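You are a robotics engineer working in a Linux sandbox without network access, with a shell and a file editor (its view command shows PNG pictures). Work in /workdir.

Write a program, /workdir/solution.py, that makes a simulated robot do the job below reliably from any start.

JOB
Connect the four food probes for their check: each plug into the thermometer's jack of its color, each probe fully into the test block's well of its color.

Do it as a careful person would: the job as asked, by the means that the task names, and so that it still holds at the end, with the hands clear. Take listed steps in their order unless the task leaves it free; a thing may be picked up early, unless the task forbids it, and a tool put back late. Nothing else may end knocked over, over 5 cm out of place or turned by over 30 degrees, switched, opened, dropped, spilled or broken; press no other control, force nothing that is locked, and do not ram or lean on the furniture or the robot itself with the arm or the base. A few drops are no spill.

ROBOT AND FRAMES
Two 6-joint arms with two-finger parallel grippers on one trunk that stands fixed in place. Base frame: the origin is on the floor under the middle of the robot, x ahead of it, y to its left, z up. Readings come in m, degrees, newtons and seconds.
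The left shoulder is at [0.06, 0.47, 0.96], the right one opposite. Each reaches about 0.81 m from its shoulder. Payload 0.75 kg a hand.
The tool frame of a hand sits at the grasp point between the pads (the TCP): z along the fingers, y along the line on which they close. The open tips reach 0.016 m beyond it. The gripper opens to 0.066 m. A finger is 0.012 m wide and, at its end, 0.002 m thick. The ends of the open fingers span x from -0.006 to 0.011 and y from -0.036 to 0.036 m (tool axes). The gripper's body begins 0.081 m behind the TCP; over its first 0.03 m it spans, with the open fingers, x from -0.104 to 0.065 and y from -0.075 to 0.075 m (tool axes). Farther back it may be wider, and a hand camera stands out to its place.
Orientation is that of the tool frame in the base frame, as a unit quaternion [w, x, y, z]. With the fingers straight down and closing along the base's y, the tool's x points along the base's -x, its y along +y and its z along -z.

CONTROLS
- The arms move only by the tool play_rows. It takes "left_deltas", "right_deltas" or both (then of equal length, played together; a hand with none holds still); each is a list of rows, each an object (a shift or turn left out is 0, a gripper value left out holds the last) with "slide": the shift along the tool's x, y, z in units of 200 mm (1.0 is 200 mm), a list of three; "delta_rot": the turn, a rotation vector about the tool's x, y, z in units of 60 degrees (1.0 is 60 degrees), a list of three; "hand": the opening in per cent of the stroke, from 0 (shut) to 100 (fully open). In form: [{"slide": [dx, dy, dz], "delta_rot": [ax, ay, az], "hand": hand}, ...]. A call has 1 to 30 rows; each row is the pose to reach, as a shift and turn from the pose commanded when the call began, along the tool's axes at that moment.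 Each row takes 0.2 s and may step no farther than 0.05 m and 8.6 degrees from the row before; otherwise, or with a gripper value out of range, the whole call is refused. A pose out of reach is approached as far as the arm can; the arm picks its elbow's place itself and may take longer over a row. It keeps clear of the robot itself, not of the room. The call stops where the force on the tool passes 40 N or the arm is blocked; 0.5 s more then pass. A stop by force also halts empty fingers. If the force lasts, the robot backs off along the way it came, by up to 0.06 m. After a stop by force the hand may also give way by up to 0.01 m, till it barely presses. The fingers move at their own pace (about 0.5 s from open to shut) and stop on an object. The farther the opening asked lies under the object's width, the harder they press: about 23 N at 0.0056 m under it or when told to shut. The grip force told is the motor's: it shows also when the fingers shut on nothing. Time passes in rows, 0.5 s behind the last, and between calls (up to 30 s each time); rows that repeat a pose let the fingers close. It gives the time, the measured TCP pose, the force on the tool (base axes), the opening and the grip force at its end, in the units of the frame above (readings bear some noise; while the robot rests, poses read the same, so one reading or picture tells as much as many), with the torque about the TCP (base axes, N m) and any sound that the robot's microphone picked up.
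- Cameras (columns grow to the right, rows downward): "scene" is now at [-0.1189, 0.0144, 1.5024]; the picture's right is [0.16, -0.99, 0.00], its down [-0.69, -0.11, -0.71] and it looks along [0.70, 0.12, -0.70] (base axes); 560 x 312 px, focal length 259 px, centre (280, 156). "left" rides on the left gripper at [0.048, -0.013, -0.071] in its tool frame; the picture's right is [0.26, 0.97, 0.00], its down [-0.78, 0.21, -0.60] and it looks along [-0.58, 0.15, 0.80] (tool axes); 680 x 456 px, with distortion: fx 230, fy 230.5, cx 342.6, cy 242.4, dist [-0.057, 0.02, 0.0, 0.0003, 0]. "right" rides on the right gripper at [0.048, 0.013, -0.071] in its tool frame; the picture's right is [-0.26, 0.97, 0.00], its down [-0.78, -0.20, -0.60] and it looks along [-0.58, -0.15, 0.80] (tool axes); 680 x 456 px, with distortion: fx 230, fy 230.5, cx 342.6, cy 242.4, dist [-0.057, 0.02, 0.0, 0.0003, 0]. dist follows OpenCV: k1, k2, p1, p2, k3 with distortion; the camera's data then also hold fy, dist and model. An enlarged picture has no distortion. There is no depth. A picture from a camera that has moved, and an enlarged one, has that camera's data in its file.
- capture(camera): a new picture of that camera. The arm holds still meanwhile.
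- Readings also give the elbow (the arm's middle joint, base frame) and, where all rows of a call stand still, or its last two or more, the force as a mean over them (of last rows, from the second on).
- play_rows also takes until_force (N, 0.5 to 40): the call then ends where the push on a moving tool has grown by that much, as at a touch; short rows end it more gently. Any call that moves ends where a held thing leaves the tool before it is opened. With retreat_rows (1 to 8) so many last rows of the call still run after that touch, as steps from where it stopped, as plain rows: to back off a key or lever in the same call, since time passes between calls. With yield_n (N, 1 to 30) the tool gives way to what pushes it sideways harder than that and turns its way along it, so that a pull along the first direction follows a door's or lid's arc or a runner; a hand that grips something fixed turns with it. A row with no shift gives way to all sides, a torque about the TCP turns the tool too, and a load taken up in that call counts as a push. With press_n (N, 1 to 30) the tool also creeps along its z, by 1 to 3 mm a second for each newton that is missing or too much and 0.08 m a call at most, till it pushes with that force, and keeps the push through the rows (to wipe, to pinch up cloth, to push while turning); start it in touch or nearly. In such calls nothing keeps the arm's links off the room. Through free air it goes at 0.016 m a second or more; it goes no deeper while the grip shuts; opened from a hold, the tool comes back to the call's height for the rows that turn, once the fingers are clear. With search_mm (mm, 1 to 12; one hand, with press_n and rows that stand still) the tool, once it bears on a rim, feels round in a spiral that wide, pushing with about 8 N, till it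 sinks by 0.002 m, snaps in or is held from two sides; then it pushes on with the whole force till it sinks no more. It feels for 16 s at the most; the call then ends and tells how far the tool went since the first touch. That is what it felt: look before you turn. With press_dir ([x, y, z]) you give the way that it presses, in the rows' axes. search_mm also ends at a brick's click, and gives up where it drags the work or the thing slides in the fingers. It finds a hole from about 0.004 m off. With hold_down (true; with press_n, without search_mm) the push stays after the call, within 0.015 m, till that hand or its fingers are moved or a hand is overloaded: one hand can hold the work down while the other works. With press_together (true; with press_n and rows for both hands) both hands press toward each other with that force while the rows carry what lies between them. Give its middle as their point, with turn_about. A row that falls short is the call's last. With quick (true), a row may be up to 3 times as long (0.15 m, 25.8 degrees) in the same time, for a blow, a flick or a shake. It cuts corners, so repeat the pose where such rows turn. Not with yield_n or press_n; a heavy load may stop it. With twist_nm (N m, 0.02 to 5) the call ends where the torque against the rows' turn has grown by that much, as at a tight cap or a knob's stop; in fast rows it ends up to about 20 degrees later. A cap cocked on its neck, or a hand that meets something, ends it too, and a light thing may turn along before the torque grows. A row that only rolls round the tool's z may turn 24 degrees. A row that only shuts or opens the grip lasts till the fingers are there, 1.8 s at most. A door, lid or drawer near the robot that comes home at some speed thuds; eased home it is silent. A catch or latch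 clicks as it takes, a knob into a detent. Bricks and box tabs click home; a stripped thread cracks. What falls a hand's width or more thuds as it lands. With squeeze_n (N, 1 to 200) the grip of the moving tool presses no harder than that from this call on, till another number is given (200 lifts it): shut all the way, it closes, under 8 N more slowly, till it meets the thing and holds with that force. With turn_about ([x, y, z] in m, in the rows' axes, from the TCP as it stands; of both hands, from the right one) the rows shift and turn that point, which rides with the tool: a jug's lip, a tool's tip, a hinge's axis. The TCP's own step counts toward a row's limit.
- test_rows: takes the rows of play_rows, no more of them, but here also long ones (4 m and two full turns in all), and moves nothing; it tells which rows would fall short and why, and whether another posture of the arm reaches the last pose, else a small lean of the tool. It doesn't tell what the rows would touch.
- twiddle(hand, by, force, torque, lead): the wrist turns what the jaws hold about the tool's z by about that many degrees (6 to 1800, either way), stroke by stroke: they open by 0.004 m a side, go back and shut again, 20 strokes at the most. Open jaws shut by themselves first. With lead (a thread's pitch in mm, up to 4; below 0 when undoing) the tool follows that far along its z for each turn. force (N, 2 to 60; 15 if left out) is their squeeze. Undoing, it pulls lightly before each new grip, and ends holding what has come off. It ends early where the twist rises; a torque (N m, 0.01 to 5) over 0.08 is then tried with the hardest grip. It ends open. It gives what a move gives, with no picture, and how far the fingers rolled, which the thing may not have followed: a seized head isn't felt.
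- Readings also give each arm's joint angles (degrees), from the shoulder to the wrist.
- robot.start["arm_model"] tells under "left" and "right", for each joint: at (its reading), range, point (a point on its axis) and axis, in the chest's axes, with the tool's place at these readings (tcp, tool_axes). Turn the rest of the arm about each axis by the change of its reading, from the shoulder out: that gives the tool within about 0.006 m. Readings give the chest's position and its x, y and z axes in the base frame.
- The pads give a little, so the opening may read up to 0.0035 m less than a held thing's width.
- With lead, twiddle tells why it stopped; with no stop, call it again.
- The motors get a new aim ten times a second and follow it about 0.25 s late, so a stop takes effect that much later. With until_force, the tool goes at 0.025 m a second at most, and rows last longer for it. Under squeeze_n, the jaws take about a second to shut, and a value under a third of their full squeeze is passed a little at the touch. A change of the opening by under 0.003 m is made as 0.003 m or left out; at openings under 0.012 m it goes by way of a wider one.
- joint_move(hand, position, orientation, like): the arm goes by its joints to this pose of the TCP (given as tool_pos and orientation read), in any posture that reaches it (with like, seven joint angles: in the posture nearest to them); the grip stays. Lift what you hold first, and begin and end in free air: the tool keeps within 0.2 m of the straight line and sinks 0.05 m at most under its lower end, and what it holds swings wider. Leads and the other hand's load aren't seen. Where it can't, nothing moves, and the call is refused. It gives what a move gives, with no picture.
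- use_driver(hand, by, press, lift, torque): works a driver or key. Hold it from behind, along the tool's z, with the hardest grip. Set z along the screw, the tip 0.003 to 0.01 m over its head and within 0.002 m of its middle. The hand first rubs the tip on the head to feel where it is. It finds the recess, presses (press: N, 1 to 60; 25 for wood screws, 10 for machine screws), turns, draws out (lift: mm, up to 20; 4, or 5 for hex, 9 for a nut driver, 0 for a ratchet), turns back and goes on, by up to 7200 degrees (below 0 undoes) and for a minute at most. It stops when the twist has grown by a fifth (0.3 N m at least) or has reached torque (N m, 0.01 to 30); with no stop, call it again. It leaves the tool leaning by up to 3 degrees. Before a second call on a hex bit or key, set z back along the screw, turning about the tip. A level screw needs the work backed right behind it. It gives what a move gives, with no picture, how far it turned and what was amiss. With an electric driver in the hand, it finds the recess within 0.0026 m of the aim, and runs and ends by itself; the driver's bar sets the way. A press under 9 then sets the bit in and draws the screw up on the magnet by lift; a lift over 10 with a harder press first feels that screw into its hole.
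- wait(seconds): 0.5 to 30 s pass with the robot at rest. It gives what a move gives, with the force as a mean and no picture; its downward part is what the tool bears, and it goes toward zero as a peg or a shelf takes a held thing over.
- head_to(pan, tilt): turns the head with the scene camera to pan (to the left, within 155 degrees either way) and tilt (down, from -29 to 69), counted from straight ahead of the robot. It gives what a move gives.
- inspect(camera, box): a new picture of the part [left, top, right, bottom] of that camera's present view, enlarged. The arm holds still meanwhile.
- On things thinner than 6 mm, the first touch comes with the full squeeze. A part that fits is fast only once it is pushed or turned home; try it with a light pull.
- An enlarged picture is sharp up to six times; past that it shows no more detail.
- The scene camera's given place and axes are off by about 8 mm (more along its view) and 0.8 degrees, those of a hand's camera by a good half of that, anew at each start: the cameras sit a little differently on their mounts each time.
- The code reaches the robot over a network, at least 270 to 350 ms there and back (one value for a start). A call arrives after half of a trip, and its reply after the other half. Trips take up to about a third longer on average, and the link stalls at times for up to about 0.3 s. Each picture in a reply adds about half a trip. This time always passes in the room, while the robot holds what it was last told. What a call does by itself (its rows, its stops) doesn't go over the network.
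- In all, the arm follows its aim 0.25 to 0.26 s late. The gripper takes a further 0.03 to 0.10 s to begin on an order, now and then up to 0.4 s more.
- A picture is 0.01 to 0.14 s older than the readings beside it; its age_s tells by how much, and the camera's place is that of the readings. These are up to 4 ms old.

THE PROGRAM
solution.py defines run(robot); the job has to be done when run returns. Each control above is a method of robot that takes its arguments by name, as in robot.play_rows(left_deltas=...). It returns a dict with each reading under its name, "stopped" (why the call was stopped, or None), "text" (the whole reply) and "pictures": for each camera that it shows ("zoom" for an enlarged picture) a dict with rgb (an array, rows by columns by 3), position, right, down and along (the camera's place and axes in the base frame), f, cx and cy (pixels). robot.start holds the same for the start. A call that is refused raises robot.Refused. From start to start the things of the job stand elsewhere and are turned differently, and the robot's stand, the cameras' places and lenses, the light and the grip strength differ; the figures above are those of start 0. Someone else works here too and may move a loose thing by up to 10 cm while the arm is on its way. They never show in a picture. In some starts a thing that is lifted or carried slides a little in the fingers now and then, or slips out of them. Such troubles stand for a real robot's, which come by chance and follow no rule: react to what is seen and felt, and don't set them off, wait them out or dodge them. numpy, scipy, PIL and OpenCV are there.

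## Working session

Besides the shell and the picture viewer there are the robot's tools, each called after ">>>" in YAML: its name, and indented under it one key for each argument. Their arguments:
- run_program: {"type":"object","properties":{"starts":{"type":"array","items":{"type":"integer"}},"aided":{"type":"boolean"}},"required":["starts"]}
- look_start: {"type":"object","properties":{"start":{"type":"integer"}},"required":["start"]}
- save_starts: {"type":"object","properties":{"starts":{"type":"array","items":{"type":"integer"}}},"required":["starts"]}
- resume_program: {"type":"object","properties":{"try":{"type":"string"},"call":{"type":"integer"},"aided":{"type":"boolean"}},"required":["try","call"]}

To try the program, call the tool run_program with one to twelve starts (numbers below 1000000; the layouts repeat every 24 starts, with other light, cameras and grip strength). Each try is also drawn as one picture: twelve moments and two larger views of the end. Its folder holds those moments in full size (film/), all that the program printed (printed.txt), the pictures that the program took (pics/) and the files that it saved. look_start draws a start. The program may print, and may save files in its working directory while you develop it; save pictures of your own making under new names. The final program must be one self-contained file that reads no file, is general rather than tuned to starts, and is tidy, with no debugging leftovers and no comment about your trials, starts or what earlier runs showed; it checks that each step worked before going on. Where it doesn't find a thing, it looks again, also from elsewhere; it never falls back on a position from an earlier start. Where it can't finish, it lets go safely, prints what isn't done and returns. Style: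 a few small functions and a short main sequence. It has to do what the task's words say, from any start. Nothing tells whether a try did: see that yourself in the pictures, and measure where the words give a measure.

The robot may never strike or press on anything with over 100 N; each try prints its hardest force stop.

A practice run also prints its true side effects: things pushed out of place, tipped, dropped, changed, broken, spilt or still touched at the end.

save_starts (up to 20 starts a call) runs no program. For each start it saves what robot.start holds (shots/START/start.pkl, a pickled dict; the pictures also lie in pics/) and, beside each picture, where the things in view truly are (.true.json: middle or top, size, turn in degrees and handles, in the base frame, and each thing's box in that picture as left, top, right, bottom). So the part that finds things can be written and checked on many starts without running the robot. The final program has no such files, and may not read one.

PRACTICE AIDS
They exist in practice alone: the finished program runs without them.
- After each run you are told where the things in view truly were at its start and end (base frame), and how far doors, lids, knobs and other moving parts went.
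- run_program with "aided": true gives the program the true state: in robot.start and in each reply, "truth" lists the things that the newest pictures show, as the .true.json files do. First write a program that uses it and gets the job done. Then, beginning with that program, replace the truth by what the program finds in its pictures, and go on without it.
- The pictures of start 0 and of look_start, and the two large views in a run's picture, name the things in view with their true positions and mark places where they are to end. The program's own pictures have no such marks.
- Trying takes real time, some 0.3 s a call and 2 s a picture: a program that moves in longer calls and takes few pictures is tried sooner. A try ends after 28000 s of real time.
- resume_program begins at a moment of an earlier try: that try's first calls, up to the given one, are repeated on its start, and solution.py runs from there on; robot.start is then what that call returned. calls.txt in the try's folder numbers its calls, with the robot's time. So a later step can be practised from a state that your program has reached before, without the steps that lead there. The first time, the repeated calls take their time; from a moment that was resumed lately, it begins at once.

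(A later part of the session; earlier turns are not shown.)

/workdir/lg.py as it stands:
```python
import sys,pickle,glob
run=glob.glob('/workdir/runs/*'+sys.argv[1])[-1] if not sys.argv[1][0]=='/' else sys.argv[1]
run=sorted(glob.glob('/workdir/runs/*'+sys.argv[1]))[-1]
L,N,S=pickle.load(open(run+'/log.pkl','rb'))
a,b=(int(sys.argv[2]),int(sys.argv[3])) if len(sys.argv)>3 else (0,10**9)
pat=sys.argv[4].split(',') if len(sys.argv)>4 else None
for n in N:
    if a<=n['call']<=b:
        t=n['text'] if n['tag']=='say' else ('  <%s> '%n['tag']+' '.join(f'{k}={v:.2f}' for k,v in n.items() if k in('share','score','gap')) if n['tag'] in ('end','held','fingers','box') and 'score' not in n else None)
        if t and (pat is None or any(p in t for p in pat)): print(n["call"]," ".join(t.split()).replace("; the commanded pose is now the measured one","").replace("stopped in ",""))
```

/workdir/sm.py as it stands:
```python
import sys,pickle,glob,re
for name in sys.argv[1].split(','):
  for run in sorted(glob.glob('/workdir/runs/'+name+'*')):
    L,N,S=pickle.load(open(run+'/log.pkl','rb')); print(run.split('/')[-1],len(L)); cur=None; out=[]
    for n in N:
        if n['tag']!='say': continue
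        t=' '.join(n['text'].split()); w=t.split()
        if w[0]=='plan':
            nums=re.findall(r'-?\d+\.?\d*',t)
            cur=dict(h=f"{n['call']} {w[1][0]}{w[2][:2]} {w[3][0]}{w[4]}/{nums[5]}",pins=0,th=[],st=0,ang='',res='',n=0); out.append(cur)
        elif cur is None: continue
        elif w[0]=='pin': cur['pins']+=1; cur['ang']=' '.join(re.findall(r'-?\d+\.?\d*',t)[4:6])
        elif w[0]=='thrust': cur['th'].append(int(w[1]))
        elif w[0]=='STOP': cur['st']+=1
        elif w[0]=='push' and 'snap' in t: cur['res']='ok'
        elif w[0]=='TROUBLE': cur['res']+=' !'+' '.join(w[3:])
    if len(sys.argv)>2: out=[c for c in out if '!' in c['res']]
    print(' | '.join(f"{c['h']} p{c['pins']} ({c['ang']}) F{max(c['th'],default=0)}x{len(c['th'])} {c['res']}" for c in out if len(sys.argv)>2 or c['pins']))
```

>>> run_program:
  starts: [106,110,111,114,116,117,119]

```text
start 106: the program ran to its end; ended at 634 s after 424 calls; force stops 0; side effects: none; picture: runs/034_start106/film.png
truly, at the start (base frame, m): yellow lead middle [0.368, -0.142, 0.914]; yellow plug middle [0.415, 0.103, 0.917], turned -102.0 degrees; yellow probe middle [0.336, -0.416, 0.917], turned 161.0 degrees; blue lead middle [0.371, 0.094, 0.913]; blue plug middle [0.388, 0.343, 0.916], turned -67.0 degrees; blue probe middle [0.346, -0.181, 0.917], turned -174.0 degrees; red lead middle [0.396, -0.071, 0.913]; red plug middle [0.396, 0.179, 0.916], turned 82.0 degrees; red probe middle [0.396, -0.348, 0.917], turned 70.0 degrees; green lead middle [0.438, -0.003, 0.913]; green plug middle [0.445, 0.247, 0.916], turned -64.0 degrees; green probe middle [0.43, -0.28, 0.917], turned -104.0 degrees; test block middle [0.498, -0.205, 0.938], turned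 -91.0 degrees; bench thermometer middle [0.495, 0.046, 0.938], turned -95.0 degrees; pomegranate middle [0.65, -0.195, 0.954], turned -90.0 degrees; measuring jug middle [0.675, -0.06, 0.982], turned 20.0 degrees
truly, at the end (base frame, m): yellow lead middle [0.358, -0.096, 0.922]; yellow plug middle [0.474, 0.06, 0.94], turned -79.0 degrees; yellow probe middle [0.478, -0.258, 0.94], turned 81.0 degrees; blue lead middle [0.339, -0.11, 0.923]; blue plug middle [0.474, -0.012, 0.94], turned -89.0 degrees; blue probe middle [0.478, -0.223, 0.94], turned -180.0 degrees; red lead middle [0.355, -0.052, 0.921]; red plug middle [0.474, 0.096, 0.94], turned -68.0 degrees; red probe middle [0.478, -0.187, 0.94], turned -121.0 degrees; green lead middle [0.393, -0.039, 0.931]; green plug middle [0.474, 0.025, 0.94], turned -89.0 degrees; green probe middle [0.478, -0.151, 0.94], turned -90.0 degrees
truly, parts that move: salt mill head turns from 0 (shut) to 360 (open) degrees: 0 at the start, 0 to 0 on the way, 0 at the end; steel roll-top box lid turns from 0 (shut) to 78 (open) degrees: -0 at the start, -0 to -0 on the way, -0 at the end
All plugs and probes are seated.

start 110: the program ran to its end; ended at 627 s after 412 calls; force stops 0; side effects: none; picture: runs/034_start110/film.png
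truly, at the start (base frame, m): yellow lead middle [0.303, -0.089, 0.913]; yellow plug middle [0.307, 0.161, 0.916], turned -72.0 degrees; yellow probe middle [0.299, -0.365, 0.917], turned -151.0 degrees; blue lead middle [0.378, 0.002, 0.913]; blue plug middle [0.401, 0.251, 0.916], turned 34.0 degrees; blue probe middle [0.354, -0.273, 0.917], turned 99.0 degrees; red lead middle [0.395, -0.07, 0.913]; red plug middle [0.372, 0.179, 0.917], turned -76.0 degrees; red probe middle [0.396, -0.346, 0.917], turned -90.0 degrees; green lead middle [0.434, -0.038, 0.913]; green plug middle [0.433, 0.212, 0.916], turned -62.0 degrees; green probe middle [0.434, -0.314, 0.917], turned -103.0 degrees; bench thermometer middle [0.506, 0.078, 0.938], turned -82.0 degrees; test block middle [0.505, -0.227, 0.938], turned -93.0 degrees; pomegranate middle [0.65, -0.195, 0.954], turned -90.0 degrees; measuring jug middle [0.675, -0.06, 0.982], turned 20.0 degrees
truly, at the end (base frame, m): yellow lead middle [0.381, -0.089, 0.925]; yellow plug middle [0.474, 0.101, 0.94], turned -72.0 degrees; yellow probe middle [0.478, -0.283, 0.94], turned 90.0 degrees; blue lead middle [0.37, -0.079, 0.926]; blue probe middle [0.478, -0.247, 0.94], turned -90.0 degrees; red lead middle [0.37, -0.031, 0.921]; red plug middle [0.474, 0.138, 0.94], turned -56.0 degrees; red probe middle [0.478, -0.211, 0.94], turned -166.0 degrees; green lead middle [0.436, -0.05, 0.92]; green plug middle [0.474, 0.066, 0.94], turned -99.0 degrees; green probe middle [0.478, -0.175, 0.94], turned -90.0 degrees
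truly, parts that move: steel roll-top box lid turns from 0 (shut) to 78 (open) degrees: -0 at the start, -0 to -0 on the way, -0 at the end
All plugs and probes are seated.

start 111: the program ran to its end; ended at 950 s after 628 calls; force stops 1, the hardest at 46 N; side effects: none; picture: runs/034_start111/film.png
truly, at the start (base frame, m): yellow lead middle [0.314, 0.026, 0.913]; yellow plug middle [0.321, 0.276, 0.916], turned -72.0 degrees; yellow probe middle [0.306, -0.25, 0.917], turned -151.0 degrees; blue lead middle [0.368, 0.012, 0.913]; blue plug middle [0.372, 0.262, 0.916], turned -57.0 degrees; blue probe middle [0.365, -0.264, 0.917], turned -178.0 degrees; red lead middle [0.387, -0.114, 0.913]; red plug middle [0.378, 0.136, 0.916], turned -110.0 degrees; red probe middle [0.395, -0.39, 0.917], turned -45.0 degrees; green lead middle [0.434, -0.01, 0.913]; green plug middle [0.432, 0.24, 0.916], turned -62.0 degrees; green probe middle [0.436, -0.286, 0.917], turned -102.0 degrees; bench thermometer middle [0.511, 0.077, 0.938], turned -85.0 degrees; test block middle [0.505, -0.228, 0.938], turned -94.0 degrees; measuring jug middle [0.675, -0.06, 0.982], turned 20.0 degrees; pomegranate middle [0.65, -0.195, 0.954], turned -90.0 degrees
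truly, at the end (base frame, m): yellow lead middle [0.378, -0.076, 0.924]; yellow plug middle [0.474, 0.097, 0.94], turned 73.0 degrees; yellow probe middle [0.478, -0.27, 0.94], turned 90.0 degrees; blue lead middle [0.349, -0.094, 0.919]; blue plug middle [0.474, 0.026, 0.94], turned -85.0 degrees; blue probe middle [0.478, -0.235, 0.94], turned 102.0 degrees; red lead middle [0.364, -0.025, 0.921]; red plug middle [0.474, 0.133, 0.94], turned -78.0 degrees; red probe middle [0.478, -0.198, 0.94], turned -98.0 degrees; green lead middle [0.424, -0.117, 0.923]; green plug middle [0.474, 0.061, 0.94], turned -74.0 degrees; green probe middle [0.478, -0.163, 0.94], turned 86.0 degrees
truly, parts that move: steel roll-top box lid turns from 0 (shut) to 78 (open) degrees: -0 at the start, -0 to -0 on the way, -0 at the end
green probe: something lies in the fingers' way
green probe: something lies in the fingers' way
red probe: something lies in the fingers' way
red probe: something lies in the fingers' way
green probe: it did not snap home
red probe: its socket does not show
red probe: stopped in row 6 (right hand): the force on the tool passed its limit at 46 N (the readings are from after the stop); the commanded pose is now the measured one
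All plugs and probes are seated.

start 114: the program ran to its end; ended at 782 s after 491 calls; force stops 0; side effects: none; picture: runs/034_start114/film.png
truly, at the start (base frame, m): yellow lead middle [0.343, 0.078, 0.914]; yellow plug middle [0.385, 0.313, 0.916], turned -86.0 degrees; yellow probe middle [0.313, -0.178, 0.917], turned -154.0 degrees; blue lead middle [0.348, 0.03, 0.913]; blue plug middle [0.345, 0.279, 0.916], turned -80.0 degrees; blue probe middle [0.347, -0.246, 0.917], turned -139.0 degrees; red lead middle [0.394, -0.041, 0.913]; red plug middle [0.403, 0.208, 0.918], turned 175.0 degrees; red probe middle [0.399, -0.318, 0.917], turned 7.0 degrees; green lead middle [0.421, 0.096, 0.913]; green plug middle [0.429, 0.346, 0.916], turned -62.0 degrees; green probe middle [0.411, -0.18, 0.917], turned -104.0 degrees; bench thermometer middle [0.502, 0.085, 0.938], turned -96.0 degrees; test block middle [0.508, -0.147, 0.938], turned -96.0 degrees; measuring jug middle [0.675, -0.01, 0.982], turned 20.0 degrees; pomegranate middle [0.65, -0.145, 0.954], turned -90.0 degrees
truly, at the end (base frame, m): yellow lead middle [0.355, -0.048, 0.923]; yellow plug middle [0.474, 0.098, 0.94], turned -7.0 degrees; yellow probe middle [0.478, -0.205, 0.94], turned -135.0 degrees; blue lead middle [0.342, -0.046, 0.924]; blue plug middle [0.474, 0.026, 0.94], turned -65.0 degrees; blue probe middle [0.478, -0.169, 0.94], turned -167.0 degrees; red lead middle [0.35, -0.003, 0.92]; red plug middle [0.474, 0.134, 0.94], turned -83.0 degrees; red probe middle [0.478, -0.134, 0.94], turned 178.0 degrees; green lead middle [0.419, 0.007, 0.923]; green plug middle [0.474, 0.062, 0.94], turned 118.0 degrees; green probe middle [0.478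, -0.098, 0.94], turned -90.0 degrees
truly, parts that move: steel roll-top box lid turns from 0 (shut) to 78 (open) degrees: -0 at the start, -0 to -0 on the way, -0 at the end
blue probe: the fingers did not get it alone
blue probe: the fingers did not get it alone
yellow probe: it does not show in the fingers
All plugs and probes are seated.

start 116: the program ran to its end; ended at 630 s after 398 calls; force stops 0; side effects: none; picture: runs/034_start116/film.png
truly, at the start (base frame, m): yellow lead middle [0.307, -0.132, 0.913]; yellow plug middle [0.3, 0.118, 0.916], turned -69.0 degrees; yellow probe middle [0.314, -0.408, 0.917], turned -148.0 degrees; blue lead middle [0.42, 0.057, 0.914]; blue plug middle [0.455, 0.303, 0.916], turned -72.0 degrees; blue probe middle [0.352, -0.208, 0.917], turned -145.0 degrees; red lead middle [0.387, -0.129, 0.913]; red plug middle [0.387, 0.12, 0.916], turned -67.0 degrees; red probe middle [0.395, -0.405, 0.917], turned -46.0 degrees; green lead middle [0.44, -0.054, 0.913]; green plug middle [0.459, 0.195, 0.916], turned -59.0 degrees; green probe middle [0.433, -0.33, 0.917], turned -157.0 degrees; test block middle [0.5, -0.27, 0.938], turned -88.0 degrees; bench thermometer middle [0.514, 0.023, 0.938], turned -93.0 degrees; pomegranate middle [0.65, -0.245, 0.954], turned -90.0 degrees; measuring jug middle [0.675, -0.11, 0.982], turned 20.0 degrees
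truly, at the end (base frame, m): yellow lead middle [0.372, -0.137, 0.923]; yellow plug middle [0.474, 0.039, 0.94], turned -87.0 degrees; yellow probe middle [0.478, -0.322, 0.94], turned -92.0 degrees; blue lead middle [0.353, -0.134, 0.925]; blue plug middle [0.474, -0.033, 0.94], turned -89.0 degrees; blue probe middle [0.478, -0.286, 0.94], turned -90.0 degrees; red lead middle [0.369, -0.082, 0.919]; red plug middle [0.474, 0.075, 0.94], turned -61.0 degrees; red probe middle [0.478, -0.25, 0.94], turned -94.0 degrees; green lead middle [0.406, -0.084, 0.928]; green plug middle [0.474, 0.003, 0.94], turned -90.0 degrees; green probe middle [0.478, -0.214, 0.94], turned -90.0 degrees; test block middle [0.524, -0.268, 0.938], turned -90.0 degrees
truly, parts that move: steel roll-top box lid turns from 0 (shut) to 78 (open) degrees: -0 at the start, -0 to -0 on the way, -0 at the end
All plugs and probes are seated.

start 117: the program ran to its end; ended at 625 s after 426 calls; force stops 0; side effects: none; picture: runs/034_start117/film.png
truly, at the start (base frame, m): yellow lead middle [0.245, 0.016, 0.913]; yellow plug middle [0.246, 0.265, 0.916], turned -71.0 degrees; yellow probe middle [0.244, -0.261, 0.917], turned -150.0 degrees; blue lead middle [0.307, 0.014, 0.913]; blue plug middle [0.311, 0.264, 0.916], turned -83.0 degrees; blue probe middle [0.304, -0.262, 0.917], turned -155.0 degrees; red lead middle [0.353, -0.012, 0.913]; red plug middle [0.351, 0.238, 0.916], turned -114.0 degrees; red probe middle [0.355, -0.288, 0.917], turned -41.0 degrees; green lead middle [0.389, 0.037, 0.913]; green plug middle [0.385, 0.286, 0.916], turned -62.0 degrees; green probe middle [0.392, -0.24, 0.917], turned -102.0 degrees; bench thermometer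 middle [0.465, 0.103, 0.938], turned -93.0 degrees; test block middle [0.461, -0.192, 0.938], turned -86.0 degrees; pomegranate middle [0.6, -0.145, 0.954], turned -90.0 degrees; measuring jug middle [0.625, -0.01, 0.982], turned 20.0 degrees
truly, at the end (base frame, m): yellow lead middle [0.322, -0.06, 0.929]; yellow plug middle [0.424, 0.12, 0.94], turned -56.0 degrees; yellow probe middle [0.428, -0.244, 0.94], turned -149.0 degrees; blue lead middle [0.295, -0.073, 0.923]; blue plug middle [0.424, 0.048, 0.94], turned 26.0 degrees; blue probe middle [0.428, -0.208, 0.94], turned 157.0 degrees; red lead middle [0.313, -0.005, 0.92]; red plug middle [0.424, 0.156, 0.94], turned -57.0 degrees; red probe middle [0.428, -0.172, 0.94], turned -117.0 degrees; green lead middle [0.291, -0.028, 0.921]; green plug middle [0.424, 0.084, 0.94], turned 5.0 degrees; green probe middle [0.428, -0.136, 0.94], turned -141.0 degrees
truly, parts that move: steel roll-top box lid turns from 0 (shut) to 78 (open) degrees: -0 at the start, -0 to -0 on the way, -0 at the end
All plugs and probes are seated.

start 119: the program ran to its end; ended at 622 s after 414 calls; force stops 0; side effects: none; picture: runs/034_start119/film.png
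truly, at the start (base frame, m): yellow lead middle [0.255, -0.063, 0.913]; yellow plug middle [0.257, 0.187, 0.916], turned -71.0 degrees; yellow probe middle [0.252, -0.34, 0.917], turned -150.0 degrees; blue lead middle [0.295, -0.077, 0.913]; blue plug middle [0.293, 0.173, 0.916], turned -81.0 degrees; blue probe middle [0.298, -0.353, 0.917], turned -153.0 degrees; red lead middle [0.322, 0.004, 0.913]; red plug middle [0.313, 0.254, 0.916], turned -113.0 degrees; red probe middle [0.332, -0.272, 0.917], turned -39.0 degrees; green lead middle [0.374, -0.014, 0.913]; green plug middle [0.372, 0.236, 0.916], turned -62.0 degrees; green probe middle [0.377, -0.29, 0.917], turned -102.0 degrees; test block middle [0.455, -0.245, 0.938], turned -85.0 degrees; bench thermometer middle [0.451, 0.036, 0.938], turned -97.0 degrees; pomegranate middle [0.6, -0.195, 0.954], turned -90.0 degrees; measuring jug middle [0.625, -0.06, 0.982], turned 20.0 degrees
truly, at the end (base frame, m): yellow lead middle [0.314, -0.113, 0.93]; yellow plug middle [0.424, 0.047, 0.94], turned -32.0 degrees; yellow probe middle [0.428, -0.295, 0.94], turned -137.0 degrees; blue lead middle [0.291, -0.141, 0.923]; blue plug middle [0.424, -0.025, 0.94], turned -88.0 degrees; blue probe middle [0.428, -0.259, 0.94], turned -158.0 degrees; red lead middle [0.307, -0.064, 0.922]; red plug middle [0.424, 0.083, 0.94], turned -4.0 degrees; red probe middle [0.428, -0.223, 0.94], turned -117.0 degrees; green lead middle [0.295, -0.106, 0.925]; green plug middle [0.424, 0.011, 0.94], turned -23.0 degrees; green probe middle [0.428, -0.187, 0.94], turned -128.0 degrees; test block middle [0.474, -0.241, 0.938], turned -90.0 degrees; utensil crock middle [0.65, -0.4, 0.99], turned -90.0 degrees
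truly, parts that move: steel roll-top box lid turns from 0 (shut) to 78 (open) degrees: -0 at the start, -0 to -0 on the way, -0 at the end
All plugs and probes are seated.
```

```bash
cd /workdir && python3 sm.py 034; python3 lg.py 034_start111 0 700 "plan,TROUBLE,aside,STOP"
```

```text
034_start106 424
34 bpl l12/-15. p4 (0.7 -0.4) F40x7 ok | 83 gpl l15/-5. p3 (0.1 0.1) F15x2 ok | 128 ypl l12/0. p4 (0.3 -0.3) F20x4 ok | 174 rpl l12/0. p5 (-0.2 0.3) F15x3 ok | 248 gpr r12/0. p4 (0.1 0.1) F25x7 ok | 295 rpr r12/0. p3 (-0.5 -0.3) F20x6 ok | 337 bpr r12/0. p3 (-0.7 -0.1) F20x5 ok | 377 ypr r12/0. p4 (-0.2 -0.3) F15x6 ok
034_start110 412
36 bpl l15/-5. p4 (0.4 -0.2) F15x2 ok | 82 gpl l12/0. p5 (0.4 0.1) F15x2 ok | 128 ypl l12/0. p3 (0.8 -0.1) F20x3 ok | 166 rpl l12/0. p4 (-0.1 -0.3) F15x2 ok | 230 gpr r12/0. p3 (-0.3 0.4) F20x6 ok | 273 rpr r12/0. p3 (-0.5 0.9) F25x7 ok | 316 bpr r12/0. p4 (0.1 0.5) F30x8 ok | 365 ypr r12/0. p3 (-0.1 0.6) F15x6 ok
034_start111 628
35 bpl l21/0. p4 (0.1 -0.3) F15x3 ok | 76 gpl l12/0. p5 (0.4 0.) F15x2 ok | 124 ypl l12/0. p3 (0.6 -0.2) F15x3 ok | 161 rpl l12/0. p3 (0.8 -0.2) F15x2 ok | 293 bpr r12/0. p3 (-0.5 0.2) F20x6 ok | 337 ypr r12/0. p3 (-0.5 -0.) F20x5 ok | 378 gpr r12/0. p4 (-1.1 -0.3) F30x5  !it did not snap home | 466 gpr r12/0. p3 (0.2 0.3) F20x8 ok | 581 rpr r12/0. p4 (-0.3 0.1) F25x7 ok
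034_start114 491
36 bpl l21/0. p4 (-0.4 0.2) F15x2 ok | 76 gpl l12/0. p4 (-0. 0.1) F15x2 ok | 115 ypl l12/0. p3 (-0.1 0.4) F15x2 ok | 152 rpl l12/0. p4 (0.1 -0.1) F15x2 ok | 222 gpr r12/0. p3 (0.2 1.) F25x8 ok | 266 rpr r12/0. p3 (-0.1 0.4) F25x7 ok | 361 ypr r12/0. p4 (-1.7 -0.4) F0x0  !it does not show in the fingers | 402 ypr r12/0. p3 (-0. 0.2) F25x7 ok | 447 bpr r12/0. p4 (-0.3 0.2) F25x7 ok
034_start116 398
31 bpl l18/-20. p3 (0.3 -0.4) F20x3 ok | 72 gpl l12/-15. p3 (-0.1 -0.6) F25x4 ok | 117 ypl l12/-5. p3 (0.1 0.2) F15x2 ok | 159 rpl l12/0. p4 (0.5 -0.3) F15x2 ok | 221 gpr r12/0. p3 (-0.2 0.7) F25x8 ok | 265 rpr r12/0. p3 (0.1 0.2) F25x8 ok | 309 bpr r9/0. p3 (-0.6 0.2) F20x8 ok | 354 ypr r12/0. p3 (-0.2 0.4) F20x8 ok
034_start117 426
32 bpl l12/0. p4 (0.2 -0.3) F15x2 ok | 78 gpl l12/0. p5 (0.2 -0.5) F25x4 ok | 120 ypl l12/0. p3 (-0.1 -0.6) F25x4 ok | 167 rpl l12/0. p5 (0. -0.4) F25x4 ok | 244 gpr r12/0. p4 (0. 0.4) F15x6 ok | 291 rpr r12/0. p3 (-0.3 -0.1) F25x6 ok | 335 bpr r12/0. p4 (-0.1 0.2) F25x7 ok | 380 ypr r12/0. p4 (-0.4 -0.3) F30x9 ok
034_start119 414
39 bpl l15/-10. p3 (-0.1 -0.2) F15x1 ok | 81 gpl l15/0. p3 (0.2 0.1) F15x2 ok | 119 ypl l12/0. p4 (0.1 -0.1) F20x3 ok | 161 rpl l12/0. p5 (0.4 0.) F20x3 ok | 229 gpr r12/0. p4 (0.1 0.3) F20x6 ok | 274 rpr r12/0. p4 (0. 0.2) F20x7 ok | 322 bpr r12/0. p3 (0.3 -0.1) F25x8 ok | 368 ypr r12/0. p4 (-0. -0.1) F20x7 ok
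35 plan blue plug left 21 9 [0. 0. 0.] [0. 0. 0.] at [-112.8 178.3 -23.5] [ 0. 0. 89.7]
42 aside -1.0
76 plan green plug left 12 0 [0. 0. 0.] [0. 0. 0.] at [-51.7 156.9 -23.5] [ 0. 0. 89.7]
83 aside 0.2
124 plan yellow plug left 12 0 [0. 0. 0.] [0. 0. 0.] at [-163.5 193.6 -23.5] [ 0. 0. 89.7]
131 aside 0.7
161 plan red plug left 12 0 [0. 0. 0.] [0. 0. 0.] at [-105.7 52.4 -23.5] [ 0. 0. 92.7]
168 aside 2.2
229 plan green probe right 12 0 [0. 0. 0.] [0. 0. 0.] at [-52.6 -76.9 -23. ] [ -0. -0. -96.5]
236 aside -0.3
240 TROUBLE green probe something lies in the fingers' way
245 plan green probe right 12 0 [0. 0. 0.] [0. 0. 0.] at [-52.4 -79.6 -23. ] [ -0. -0. -96.5]
252 aside -2.1
256 TROUBLE green probe something lies in the fingers' way
261 plan red probe right 12 0 [0. 0. 0.] [0. 0. 0.] at [-67. -70.6 -23. ] [ 0. 0. -81.5]
268 aside 0.5
272 TROUBLE red probe something lies in the fingers' way
277 plan red probe right 12 0 [0. 0. 0.] [0. 0. 0.] at [-67.3 -71.1 -23. ] [ 0. 0. -81.5]
284 aside 1.7
288 TROUBLE red probe something lies in the fingers' way
293 plan blue probe right 12 0 [0. 0. 0.] [0. 0. 0.] at [-136.6 -13.8 -23. ] [ 0. 0. -24.5]
300 aside -2.7
337 plan yellow probe right 12 0 [0. 0. 0.] [0. 0. 0.] at [-190.6 -17.5 -23. ] [ 0. 0. -57.5]
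344 aside -1.6
378 plan green probe right 12 0 [0. 0. 0.] [0. 0. 0.] at [-49.2 -98.7 -23. ] [ 0. 0. 104.6]
385 aside 2.1
421 TROUBLE green probe it did not snap home
466 plan green probe right 12 0 [0. 0. 0.] [0. 0. 0.] at [-28. 31. -23.] [ 0. 0. 119.5]
473 aside -0.2
508 plan red probe right 12 0 [0. 0. 0.] [0. 0. 0.] at [-44.1 -81.5 -23. ] [ 0. 0. -84.4]
515 aside 1.2
533 TROUBLE red probe its socket does not show
543 STOP row 6 (right hand): the force on the tool passed its limit at 46 N (the readings are from after the stop) 0.0 [-3.4 -0.4 3.4]
543 TROUBLE red probe row 6 (right hand): the force on the tool passed its limit at 46 N (the readings are from after the stop)
581 plan red probe right 12 0 [0. 0. 0.] [0. 0. 0.] at [-78.6 1.3 -23. ] [0. 0. 8.5]
588 aside -2.0
```

View /workdir/runs/034_start110/film.png

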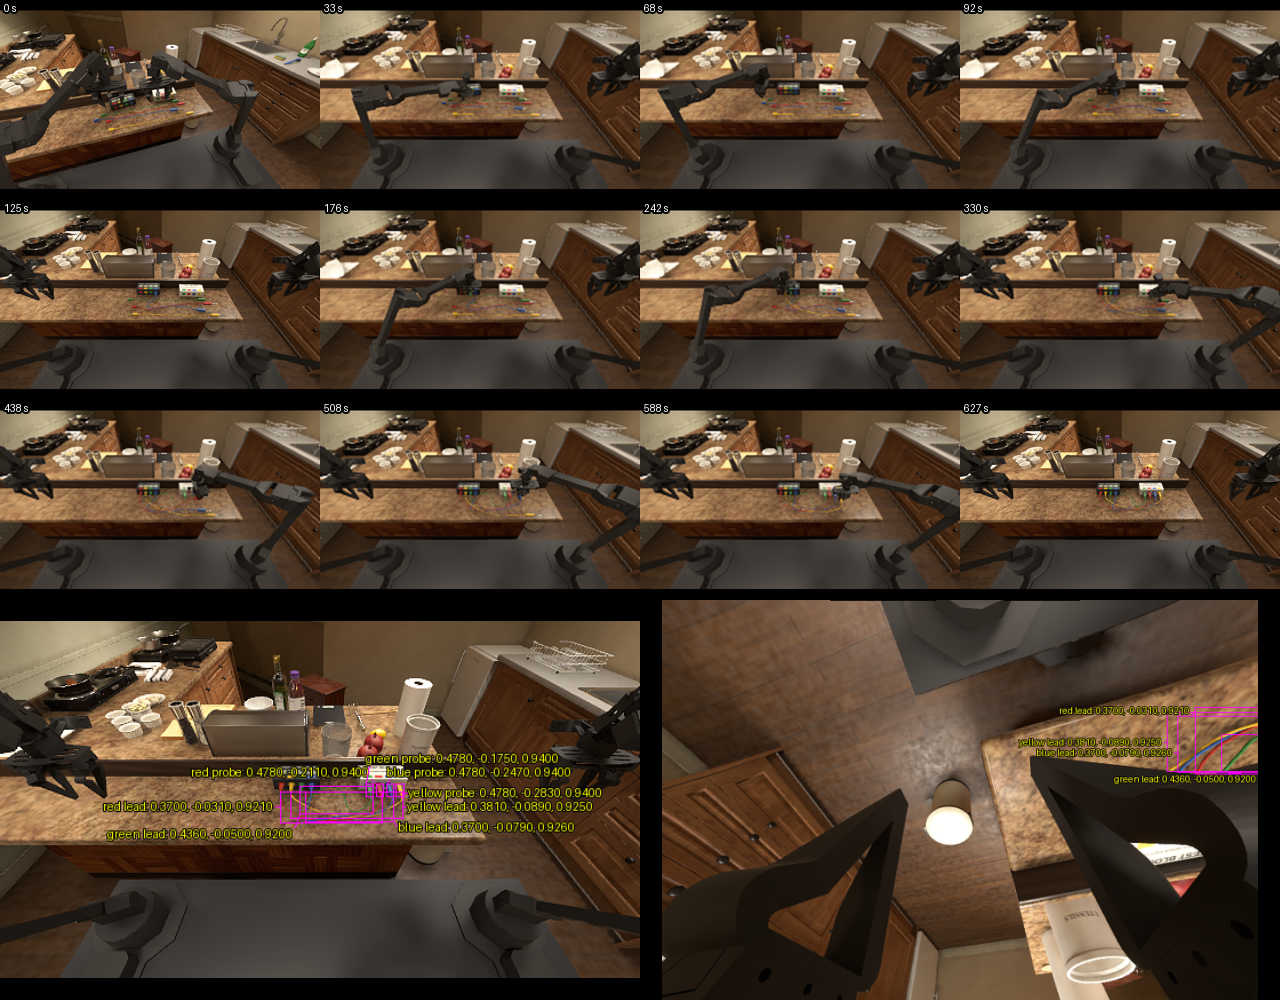

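```bash
cd /workdir && cat vw.py | head -30; python3 lg.py 034_start111 229 290 "settle,end,lean,crowd,gap,TROUBLE" | cut -c1-150; python3 vw.py 034_start110 411,412 2 0.9
```

```text
exec(open('dev/lib.py').read())
run=sorted(glob.glob('/workdir/runs/*'+sys.argv[1]))[-1].split('/')[-1]; L,N,S=load(run)
spec=sys.argv[2]; cols=int(sys.argv[3]) if len(sys.argv)>3 else 3; scale=float(sys.argv[4]) if len(sys.argv)>4 else 0.6
calls=[]
for part in spec.split(','):
    a,*b=part.split('-'); calls+=range(int(a),int(b[0] if b else a)+1)
ims=[]
for c in calls:
    if c>len(L) or not L[c-1][2]['pictures']: continue
    if L[c-1][1].get('camera')=='scene':
        if len(sys.argv)>5 and L[c-1][0]=='inspect': ims.append(cv2.imread(picfile(run,L,c)))
        continue
    ns=[n for n in N if n['call']==c and n['tag']!='say']
    n=dict(ns[-1]) if ns else dict(call=c,tag='',pts=None)
    if len(ns)>1: n['pts']=np.vstack([m['pts'] for m in ns if m['pts'] is not None]); n['first']=ns[0].get('share',0)
    ims.append(notepic(run,L,n,0.8))
import os
if os.path.exists('pics/a.png'): os.remove('pics/a.png')
sheet(ims,cols,scale=scale)
234 <end> share=0.65
234 end [10.5 -8.1 -3.6] [-2.5 -3.4 -1.8]
234 crowd [-0.005 0.007 -0.016 0.001 -0.011] [0.29, 0.25, 0.25, 0.29, 0.28]
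234 lean [0. 0. 0.] [0. 0. 0.]
236 <end> share=0.80
236 end [-1.6 0.8 1.9] [ 0. -0.2 0.7]
236 crowd [-0.005 0.007 -0.016 0.001 -0.011] [0.27, 0.2, 0.25, 0.24, 0.27]
237 settle [ -3.1 3.5 -12.1] [-1.2 0.8 0.2] [-2.8 -1.3 23.3]
240 TROUBLE green probe something lies in the fingers' way
250 <end> share=0.67
250 end [ 9.2 -7.7 -4.8] [-5.4 -4.1 -0.7]
250 crowd [ 0.007 -0.016 0.001 -0.011 -0.005] [0.23, 0.26, 0.28, 0.28, 0.29]
250 lean [0. 0. 0.] [0. 0. 0.]
252 <end> share=0.86
252 end [-2.3 1. 2.7] [ 0.8 -1.1 0.3]
252 crowd [ 0.007 -0.016 0.001 -0.011 -0.005] [0.18, 0.22, 0.23, 0.25, 0.26]
253 settle [ -2.4 1.9 -12.9] [-0.7 0.9 -0.4] [-6.9 -0.8 26.9]
256 TROUBLE green probe something lies in the fingers' way
266 <end> share=0.79
266 end [ 5.9 -11.7 -9.8] [-10.6 0. -3.5]
266 crowd [-0.005 0.007 -0.016 0.001 -0.011] [0.09, 0.16, 0.02, 0.13, 0.05]
266 lean [0. 0. 0.] [0. 0. 0.]
268 <end> share=0.78
268 end [ 0.6 -0.2 1.8] [-2.6 -4. 0.9]
268 crowd [-0.005 0.007 -0.016 0.001 -0.011] [0.0, 0.03, 0.0, 0.01, 0.0]
269 settle [ -4.1 4. -15.3] [-1. 0.1 1.3] [-8.9 -4.1 28.4]
272 TROUBLE red probe something lies in the fingers' way
282 <end> share=0.82
282 end [ 1.6 -9.4 -6. ] [ 0.5 -5.2 -2.9]
282 crowd [ 0.007 -0.016 0.001 -0.011 -0.005] [0.18, 0.03, 0.14, 0.06, 0.1]
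282 lean [0. 0. 0.] [0. 0. 0.]
284 <end> share=0.76
284 end [-0.7 -0.2 1.6] [ 2.3 -3.6 0.3]
284 crowd [ 0.007 -0.016 0.001 -0.011 -0.005] [0.07, 0.01, 0.04, 0.01, 0.02]
285 settle [ -4.7 4. -12.3] [-0.9 0.4 1. ] [-5.4 -2. 21.9]
288 TROUBLE red probe something lies in the fingers' wayTraceback (most recent call last):
  File "/workdir/vw.py", line 19, in <module>
    sheet(ims,cols,scale=scale)
    ~~~~~^^^^^^^^^^^^^^^^^^^^^^
  File "<string>", line 11, in sheet
ValueError: max() iterable argument is empty
```

View /workdir/pics/a.png

```text
The path /workdir/pics/a.png does not exist. Please provide a valid path.
```

```bash
cd /workdir && python3 vw.py 034_start110 411,412 2 0.9 s; cp pics/a.png pics/b.png; python3 vw.py 034_start111 234,236,250,252,266,268 3 0.7
```

```text
(no output)
```

View /workdir/pics/b.png

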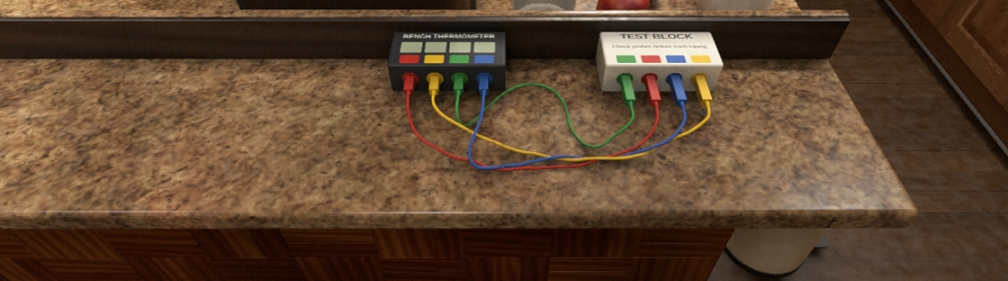

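View /workdir/pics/a.png

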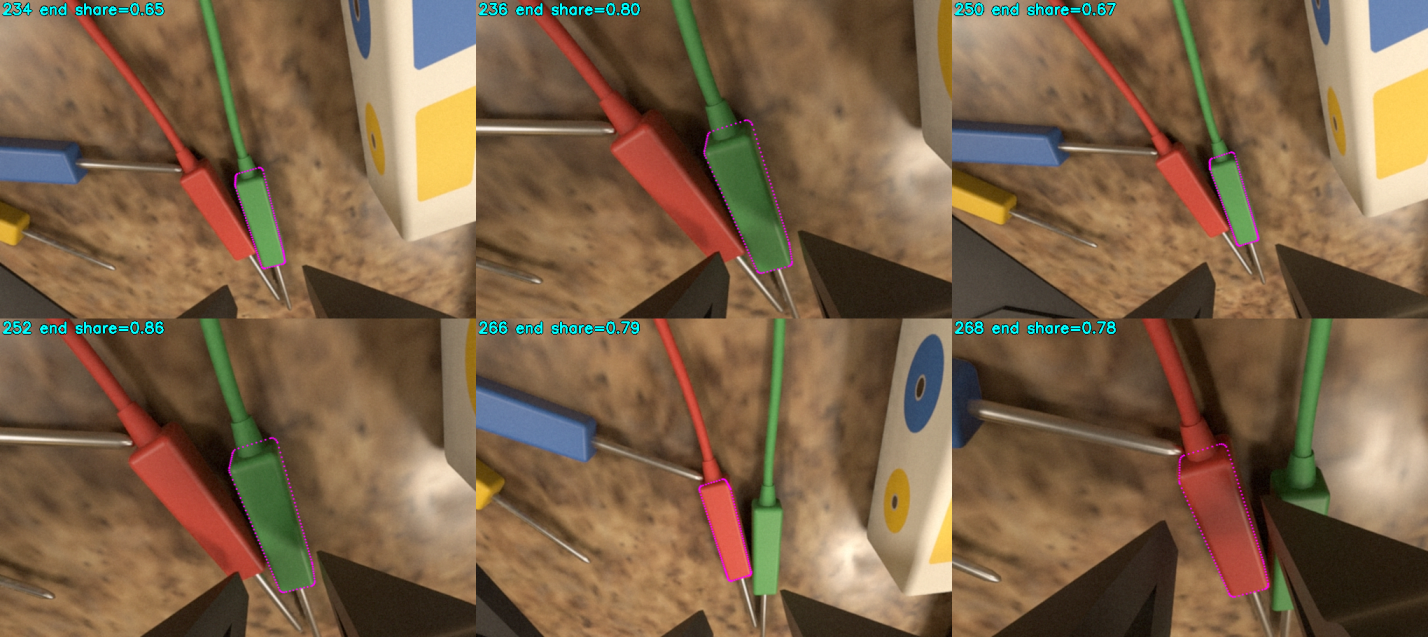

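```bash
cd /workdir && python3 vw.py 034_start111 383-425 4 0.55; python3 lg.py 034_start111 378 470 "settle,end,lean,crowd,gap,TROUBLE,hold,tips,pin,push,thrust,rest" | cut -c1-130
```

```text
378 rest probe 0.0001 False
383 <end> share=0.92
383 end [-7. 3.2 -4.3] [ -0.5 -1.7 -24.6]
383 crowd [-0.016 0.001 -0.011 -0.005 0.007] [0.03, 0.06, 0.04, 0.05, 0.06]
383 lean [0. 0. 0.] [0. 0. 0.]
385 <end> share=0.93
385 end [ 0.7 -2.4 1.9] [0.6 0.3 0.3]
385 crowd [-0.016 0.001 -0.011 -0.005 0.007] [0.02, 0.02, 0.02, 0.02, 0.02]
386 settle [ 1. -0.5 -5.2] [ 0.6 -0.2 0.1] [-4.4 -2.1 16.6]
387 gap 0.013
389 <held> share=0.86 gap=13.00
389 hold [-1.7 -1. -0.2] [-0. -0.1 0.7] foreign 0.0
389 tips -14.7 1.2
392 <held> share=0.70 gap=13.00
392 hold [-0.8 -0. 0.4] [ 0. 2. -0.9] foreign 0.0
392 tips -13.9 0.3
394 pin [-10.3 -7.8 12.6] [-3.2 -1. 1.2] slip [ 0.1 -0. 0. ] [-0.2 -0.9 -0.1] 0.65 0.65
396 pin [-3.3 -4.4 3.1] [-0.6 -0.3 -0.5] slip [ 0.1 -0. 0. ] [-0.1 -0.5 0. ] 0.7 0.59
398 pin [-7.2 -1.3 3.6] [-0.3 -0.1 -0.2] slip [-0. 0. 0.1] [-0.2 -0. -0.1] 0.71 0.61
400 push [2.1 1. 0.7] [ 0. 0.2 -0.6] 0.144
401 push [3.8 0.9 0.4] [ 0. 1.2 -1.5] 0.143
402 push [4.5 1. 0.5] [ 0. 0.1 -0.4] 0.142
403 push [5.7 1.8 0.5] [ 0.1 0.3 -2.1] 0.141
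404 push [5.8 1.8 0.3] [ 0.7 2.2 -0.7] 0.14
405 push [11.2 -0.2 1.8] [-0.5 0.9 -0.3] 0.14
406 pin [12.4 -2.3 2.1] [-0.3 -1.1 -0.3] slip [0.1 0. 0.2] [-0.1 -1. 0.1] 0.71 0.61
407 push [14. 0.9 -0.1] [-1.9 -1.5 -2. ] 0.136
408 push [19. -1.6 0.4] [-2. -0.8 -0.9] 0.134
409 push [24.6 -2.1 1.2] [-2.8 -0.8 -0.8] 0.131
410 push [30.5 -4.3 0.8] [-4.1 -1.9 -0.8] 0.127
411 push [35.7 -4.5 0. ] [-5. -1.7 1.3] 0.123
412 push [38.3 -3.4 0. ] [-9.9 -4.1 -0.6] 0.12
412 thrust 15
413 push [39.3 -0.7 -0.3] [-11.5 -1.5 1.1] 0.118
413 thrust 20
414 push [39.8 0.7 -0.4] [-10.9 -0.8 0.7] 0.117
414 thrust 25
415 push [42.4 -0.4 0.4] [-6.9 2.9 1.3] 0.117
415 thrust 30
416 push [47.9 -2.2 1. ] [-11.1 -2.7 2.3] 0.115
416 thrust 30
417 push [59.1 -4.9 2.2] [-4.5 3.6 4.2] 0.111
421 TROUBLE green probe it did not snap home
426 rest probe -0.0209 False
430 settle [ 1.7 5.1 -3.1] [-0.2 -0. -0.2] [-9.9 -4.2 6.3]
431 settle [ 0.5 7.4 -1.3] [-0.8 -0.2 -0.9] [-12.5 -4.9 8. ]
432 settle [ 0.5 7.3 -0.9] [-0.8 -0.2 -0.1] [-13. -1.7 6.8]
433 settle [ 0.6 7.1 -0.8] [-0.8 -0. -0.5] [-11.5 2. 7.7]
435 push [ 1.6 5.7 -2.4] [ 4.9 4.3 -5.2] 0.226
436 push [ 2.4 6.2 -4. ] [ 5.6 4.6 -6.3] 0.225
437 push [ 4. 5.1 -4.5] [ 1.4 2.9 -6.6] 0.223
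438 push [ 5.9 3.4 -5.3] [ 0.5 3.1 -7.4] 0.222
439 push [ 6.4 4.9 -6.5] [ 4.2 2.1 -8.2] 0.222
440 push [ 6.6 4.8 -6.6] [-1.5 1.9 -6.2] 0.221
441 push [ 7. 5.3 -6.9] [ 1.4 3.2 -7.5] 0.22
442 push [ 7.1 5.3 -7. ] [-2.5 1.9 -8.2] 0.219
443 push [ 8.5 5. -7.3] [-2.7 3. -8.4] 0.219
444 push [10.7 4.1 -6.9] [-2.3 5.4 -8.8] 0.217
445 push [16.4 -3. -7.1] [ 5.8 2.9 -9.2] 0.218
446 push [ 17.3 0.6 -10. ] [ 2.3 1.8 -10.7] 0.214
447 push [ 17.6 2. -10.4] [ 2.9 2.7 -11.1] 0.213
448 push [19.6 0.8 -9.1] [ 3. 1.8 -11.3] 0.212
449 push [22.9 -3. -9.2] [ 5.8 0.2 -10. ] 0.212
450 push [ 23.7 -2.3 -11.8] [ 0.8 0.8 -10.4] 0.209
451 push [ 23.7 0. -12.4] [ -2.2 1.4 -10. ] 0.208
452 push [ 23.7 0.5 -12.1] [ -3.8 0.4 -11.1] 0.207
453 push [ 24.6 -0.3 -12.1] [-4.8 0.1 -9.5] 0.207
454 push [ 24.8 -0.3 -12.3] [-7.6 -0.6 -8.7] 0.206
455 push [ 24.9 -0.4 -12.4] [-11.9 -1.1 -8.6] 0.205
456 push [ 25. -0.4 -12.4] [-14.2 -2.8 -9.2] 0.204
457 push [ 25.1 -0.5 -12.4] [-16.3 -3.7 -9.5] 0.204
458 push [ 25.2 -0.6 -12.3] [-17.1 -2.7 -8.1] 0.203
459 push [ 25.3 -0.7 -12.3] [-20.2 -2.7 -7.1] 0.202
466 rest probe -0.0001 False
```

View /workdir/pics/a.png

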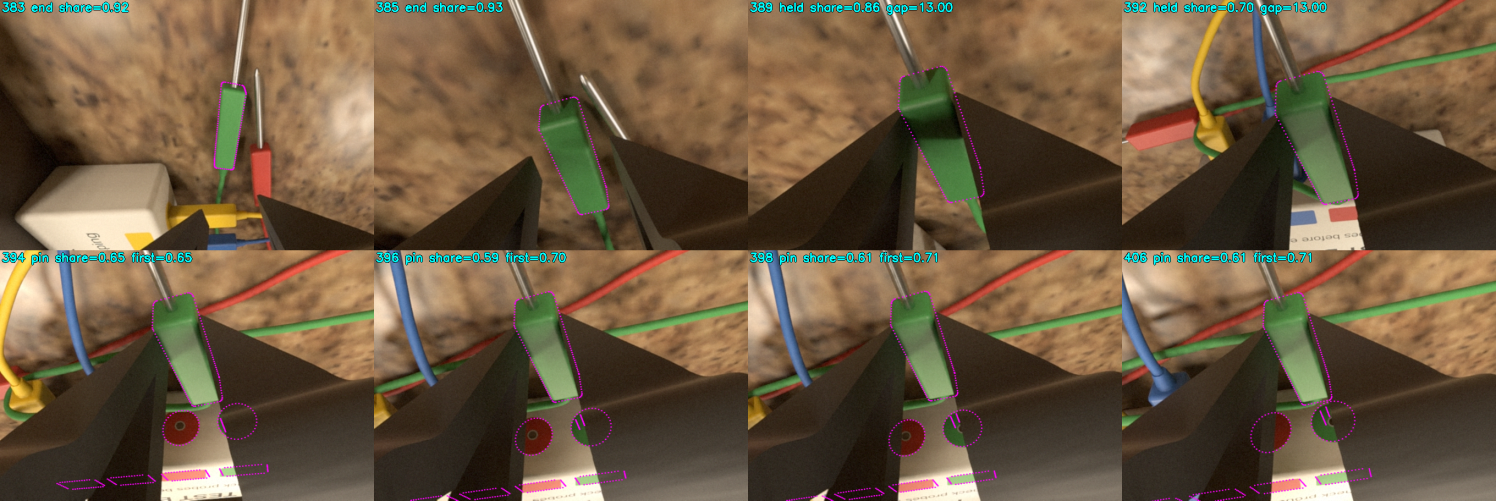

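```bash
cd /workdir && python3 vw.py 034_start111 376-377,424-425,464-465,506-507,538-539,546-547,579-580 4 0.6 s; cp pics/a.png pics/b.png; python3 vw.py 034_start111 512-545 4 0.55; python3 lg.py 034_start111 508 582 "settle,end,lean,gap,TROUBLE,hold,tips,pin,rest,STOP,box" | cut -c1-130
```

```text
508 rest probe -0.0086 False
510 <box> share=0.99
510 box [-0.4 -0.4 0. ] [-0.1 0.1 -0.1] offset [-8. 10. -2.] skew [0. 0. 0.] [-0.8 1.3 -0.7] 0.89
513 <end> share=0.83
513 end [14.4 -7.4 -9.1] [-2.7 -5. 0.1]
513 lean [0. 0. 0.] [0. 0. 0.]
515 <end> share=0.69
515 end [-3. 0.6 5.4] [ 2. 1.1 -0.6]
516 settle [-2. 2.5 -0.3] [0.2 0.1 0.6] [ 0.2 -0.9 2.9]
517 gap 0.013
519 <held> share=0.56 gap=13.00
519 hold [-0.1 2.1 -1.2] [ 0. -21.9 -0.5] foreign 0.0
519 tips 2.6 -3.8
522 <held> share=0.87 gap=13.00
522 hold [ 1.2 -0.1 -2.8] [ -0.3 -24.6 0.2] foreign 0.0
522 tips 0.9 -1.5
530 settle [ 1. 0.5 -9.3] [-0.3 -1.1 0.4] [ 3.6 0.2 13.6]
533 TROUBLE red probe its socket does not show
538 rest probe -0.0225 False
540 <box> share=0.92
540 box [-5.6 3.4 3.6] [-0.1 0.5 0.6] offset [-4. 6. -6.] skew [0. 0. 0.] [-0.8 0.8 -1.4] 0.75
542 settle [ 2.1 4.8 -5.2] [-0.4 0. -0.4] [-12.6 -8.6 9.3]
543 STOP row 6 (right hand): the force on the tool passed its limit at 46 N (the readings are from after the stop) 0.0 [-3.4 -0.4 
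543 TROUBLE red probe row 6 (right hand): the force on the tool passed its limit at 46 N (the readings are from after the stop)
548 rest probe -0.0358 False
550 <box> share=0.93
550 box [ 0.1 0. -0. ] [-0. 0. 0.1] offset [-4. 6. -6.] skew [0. 0. 0.] [-0.8 0.8 -1.5] 0.82
552 settle [0.6 0.4 0.3] [0.1 0.1 0. ] [-2.2 -2.6 0.2]
581 rest probe 0.0003 False
```

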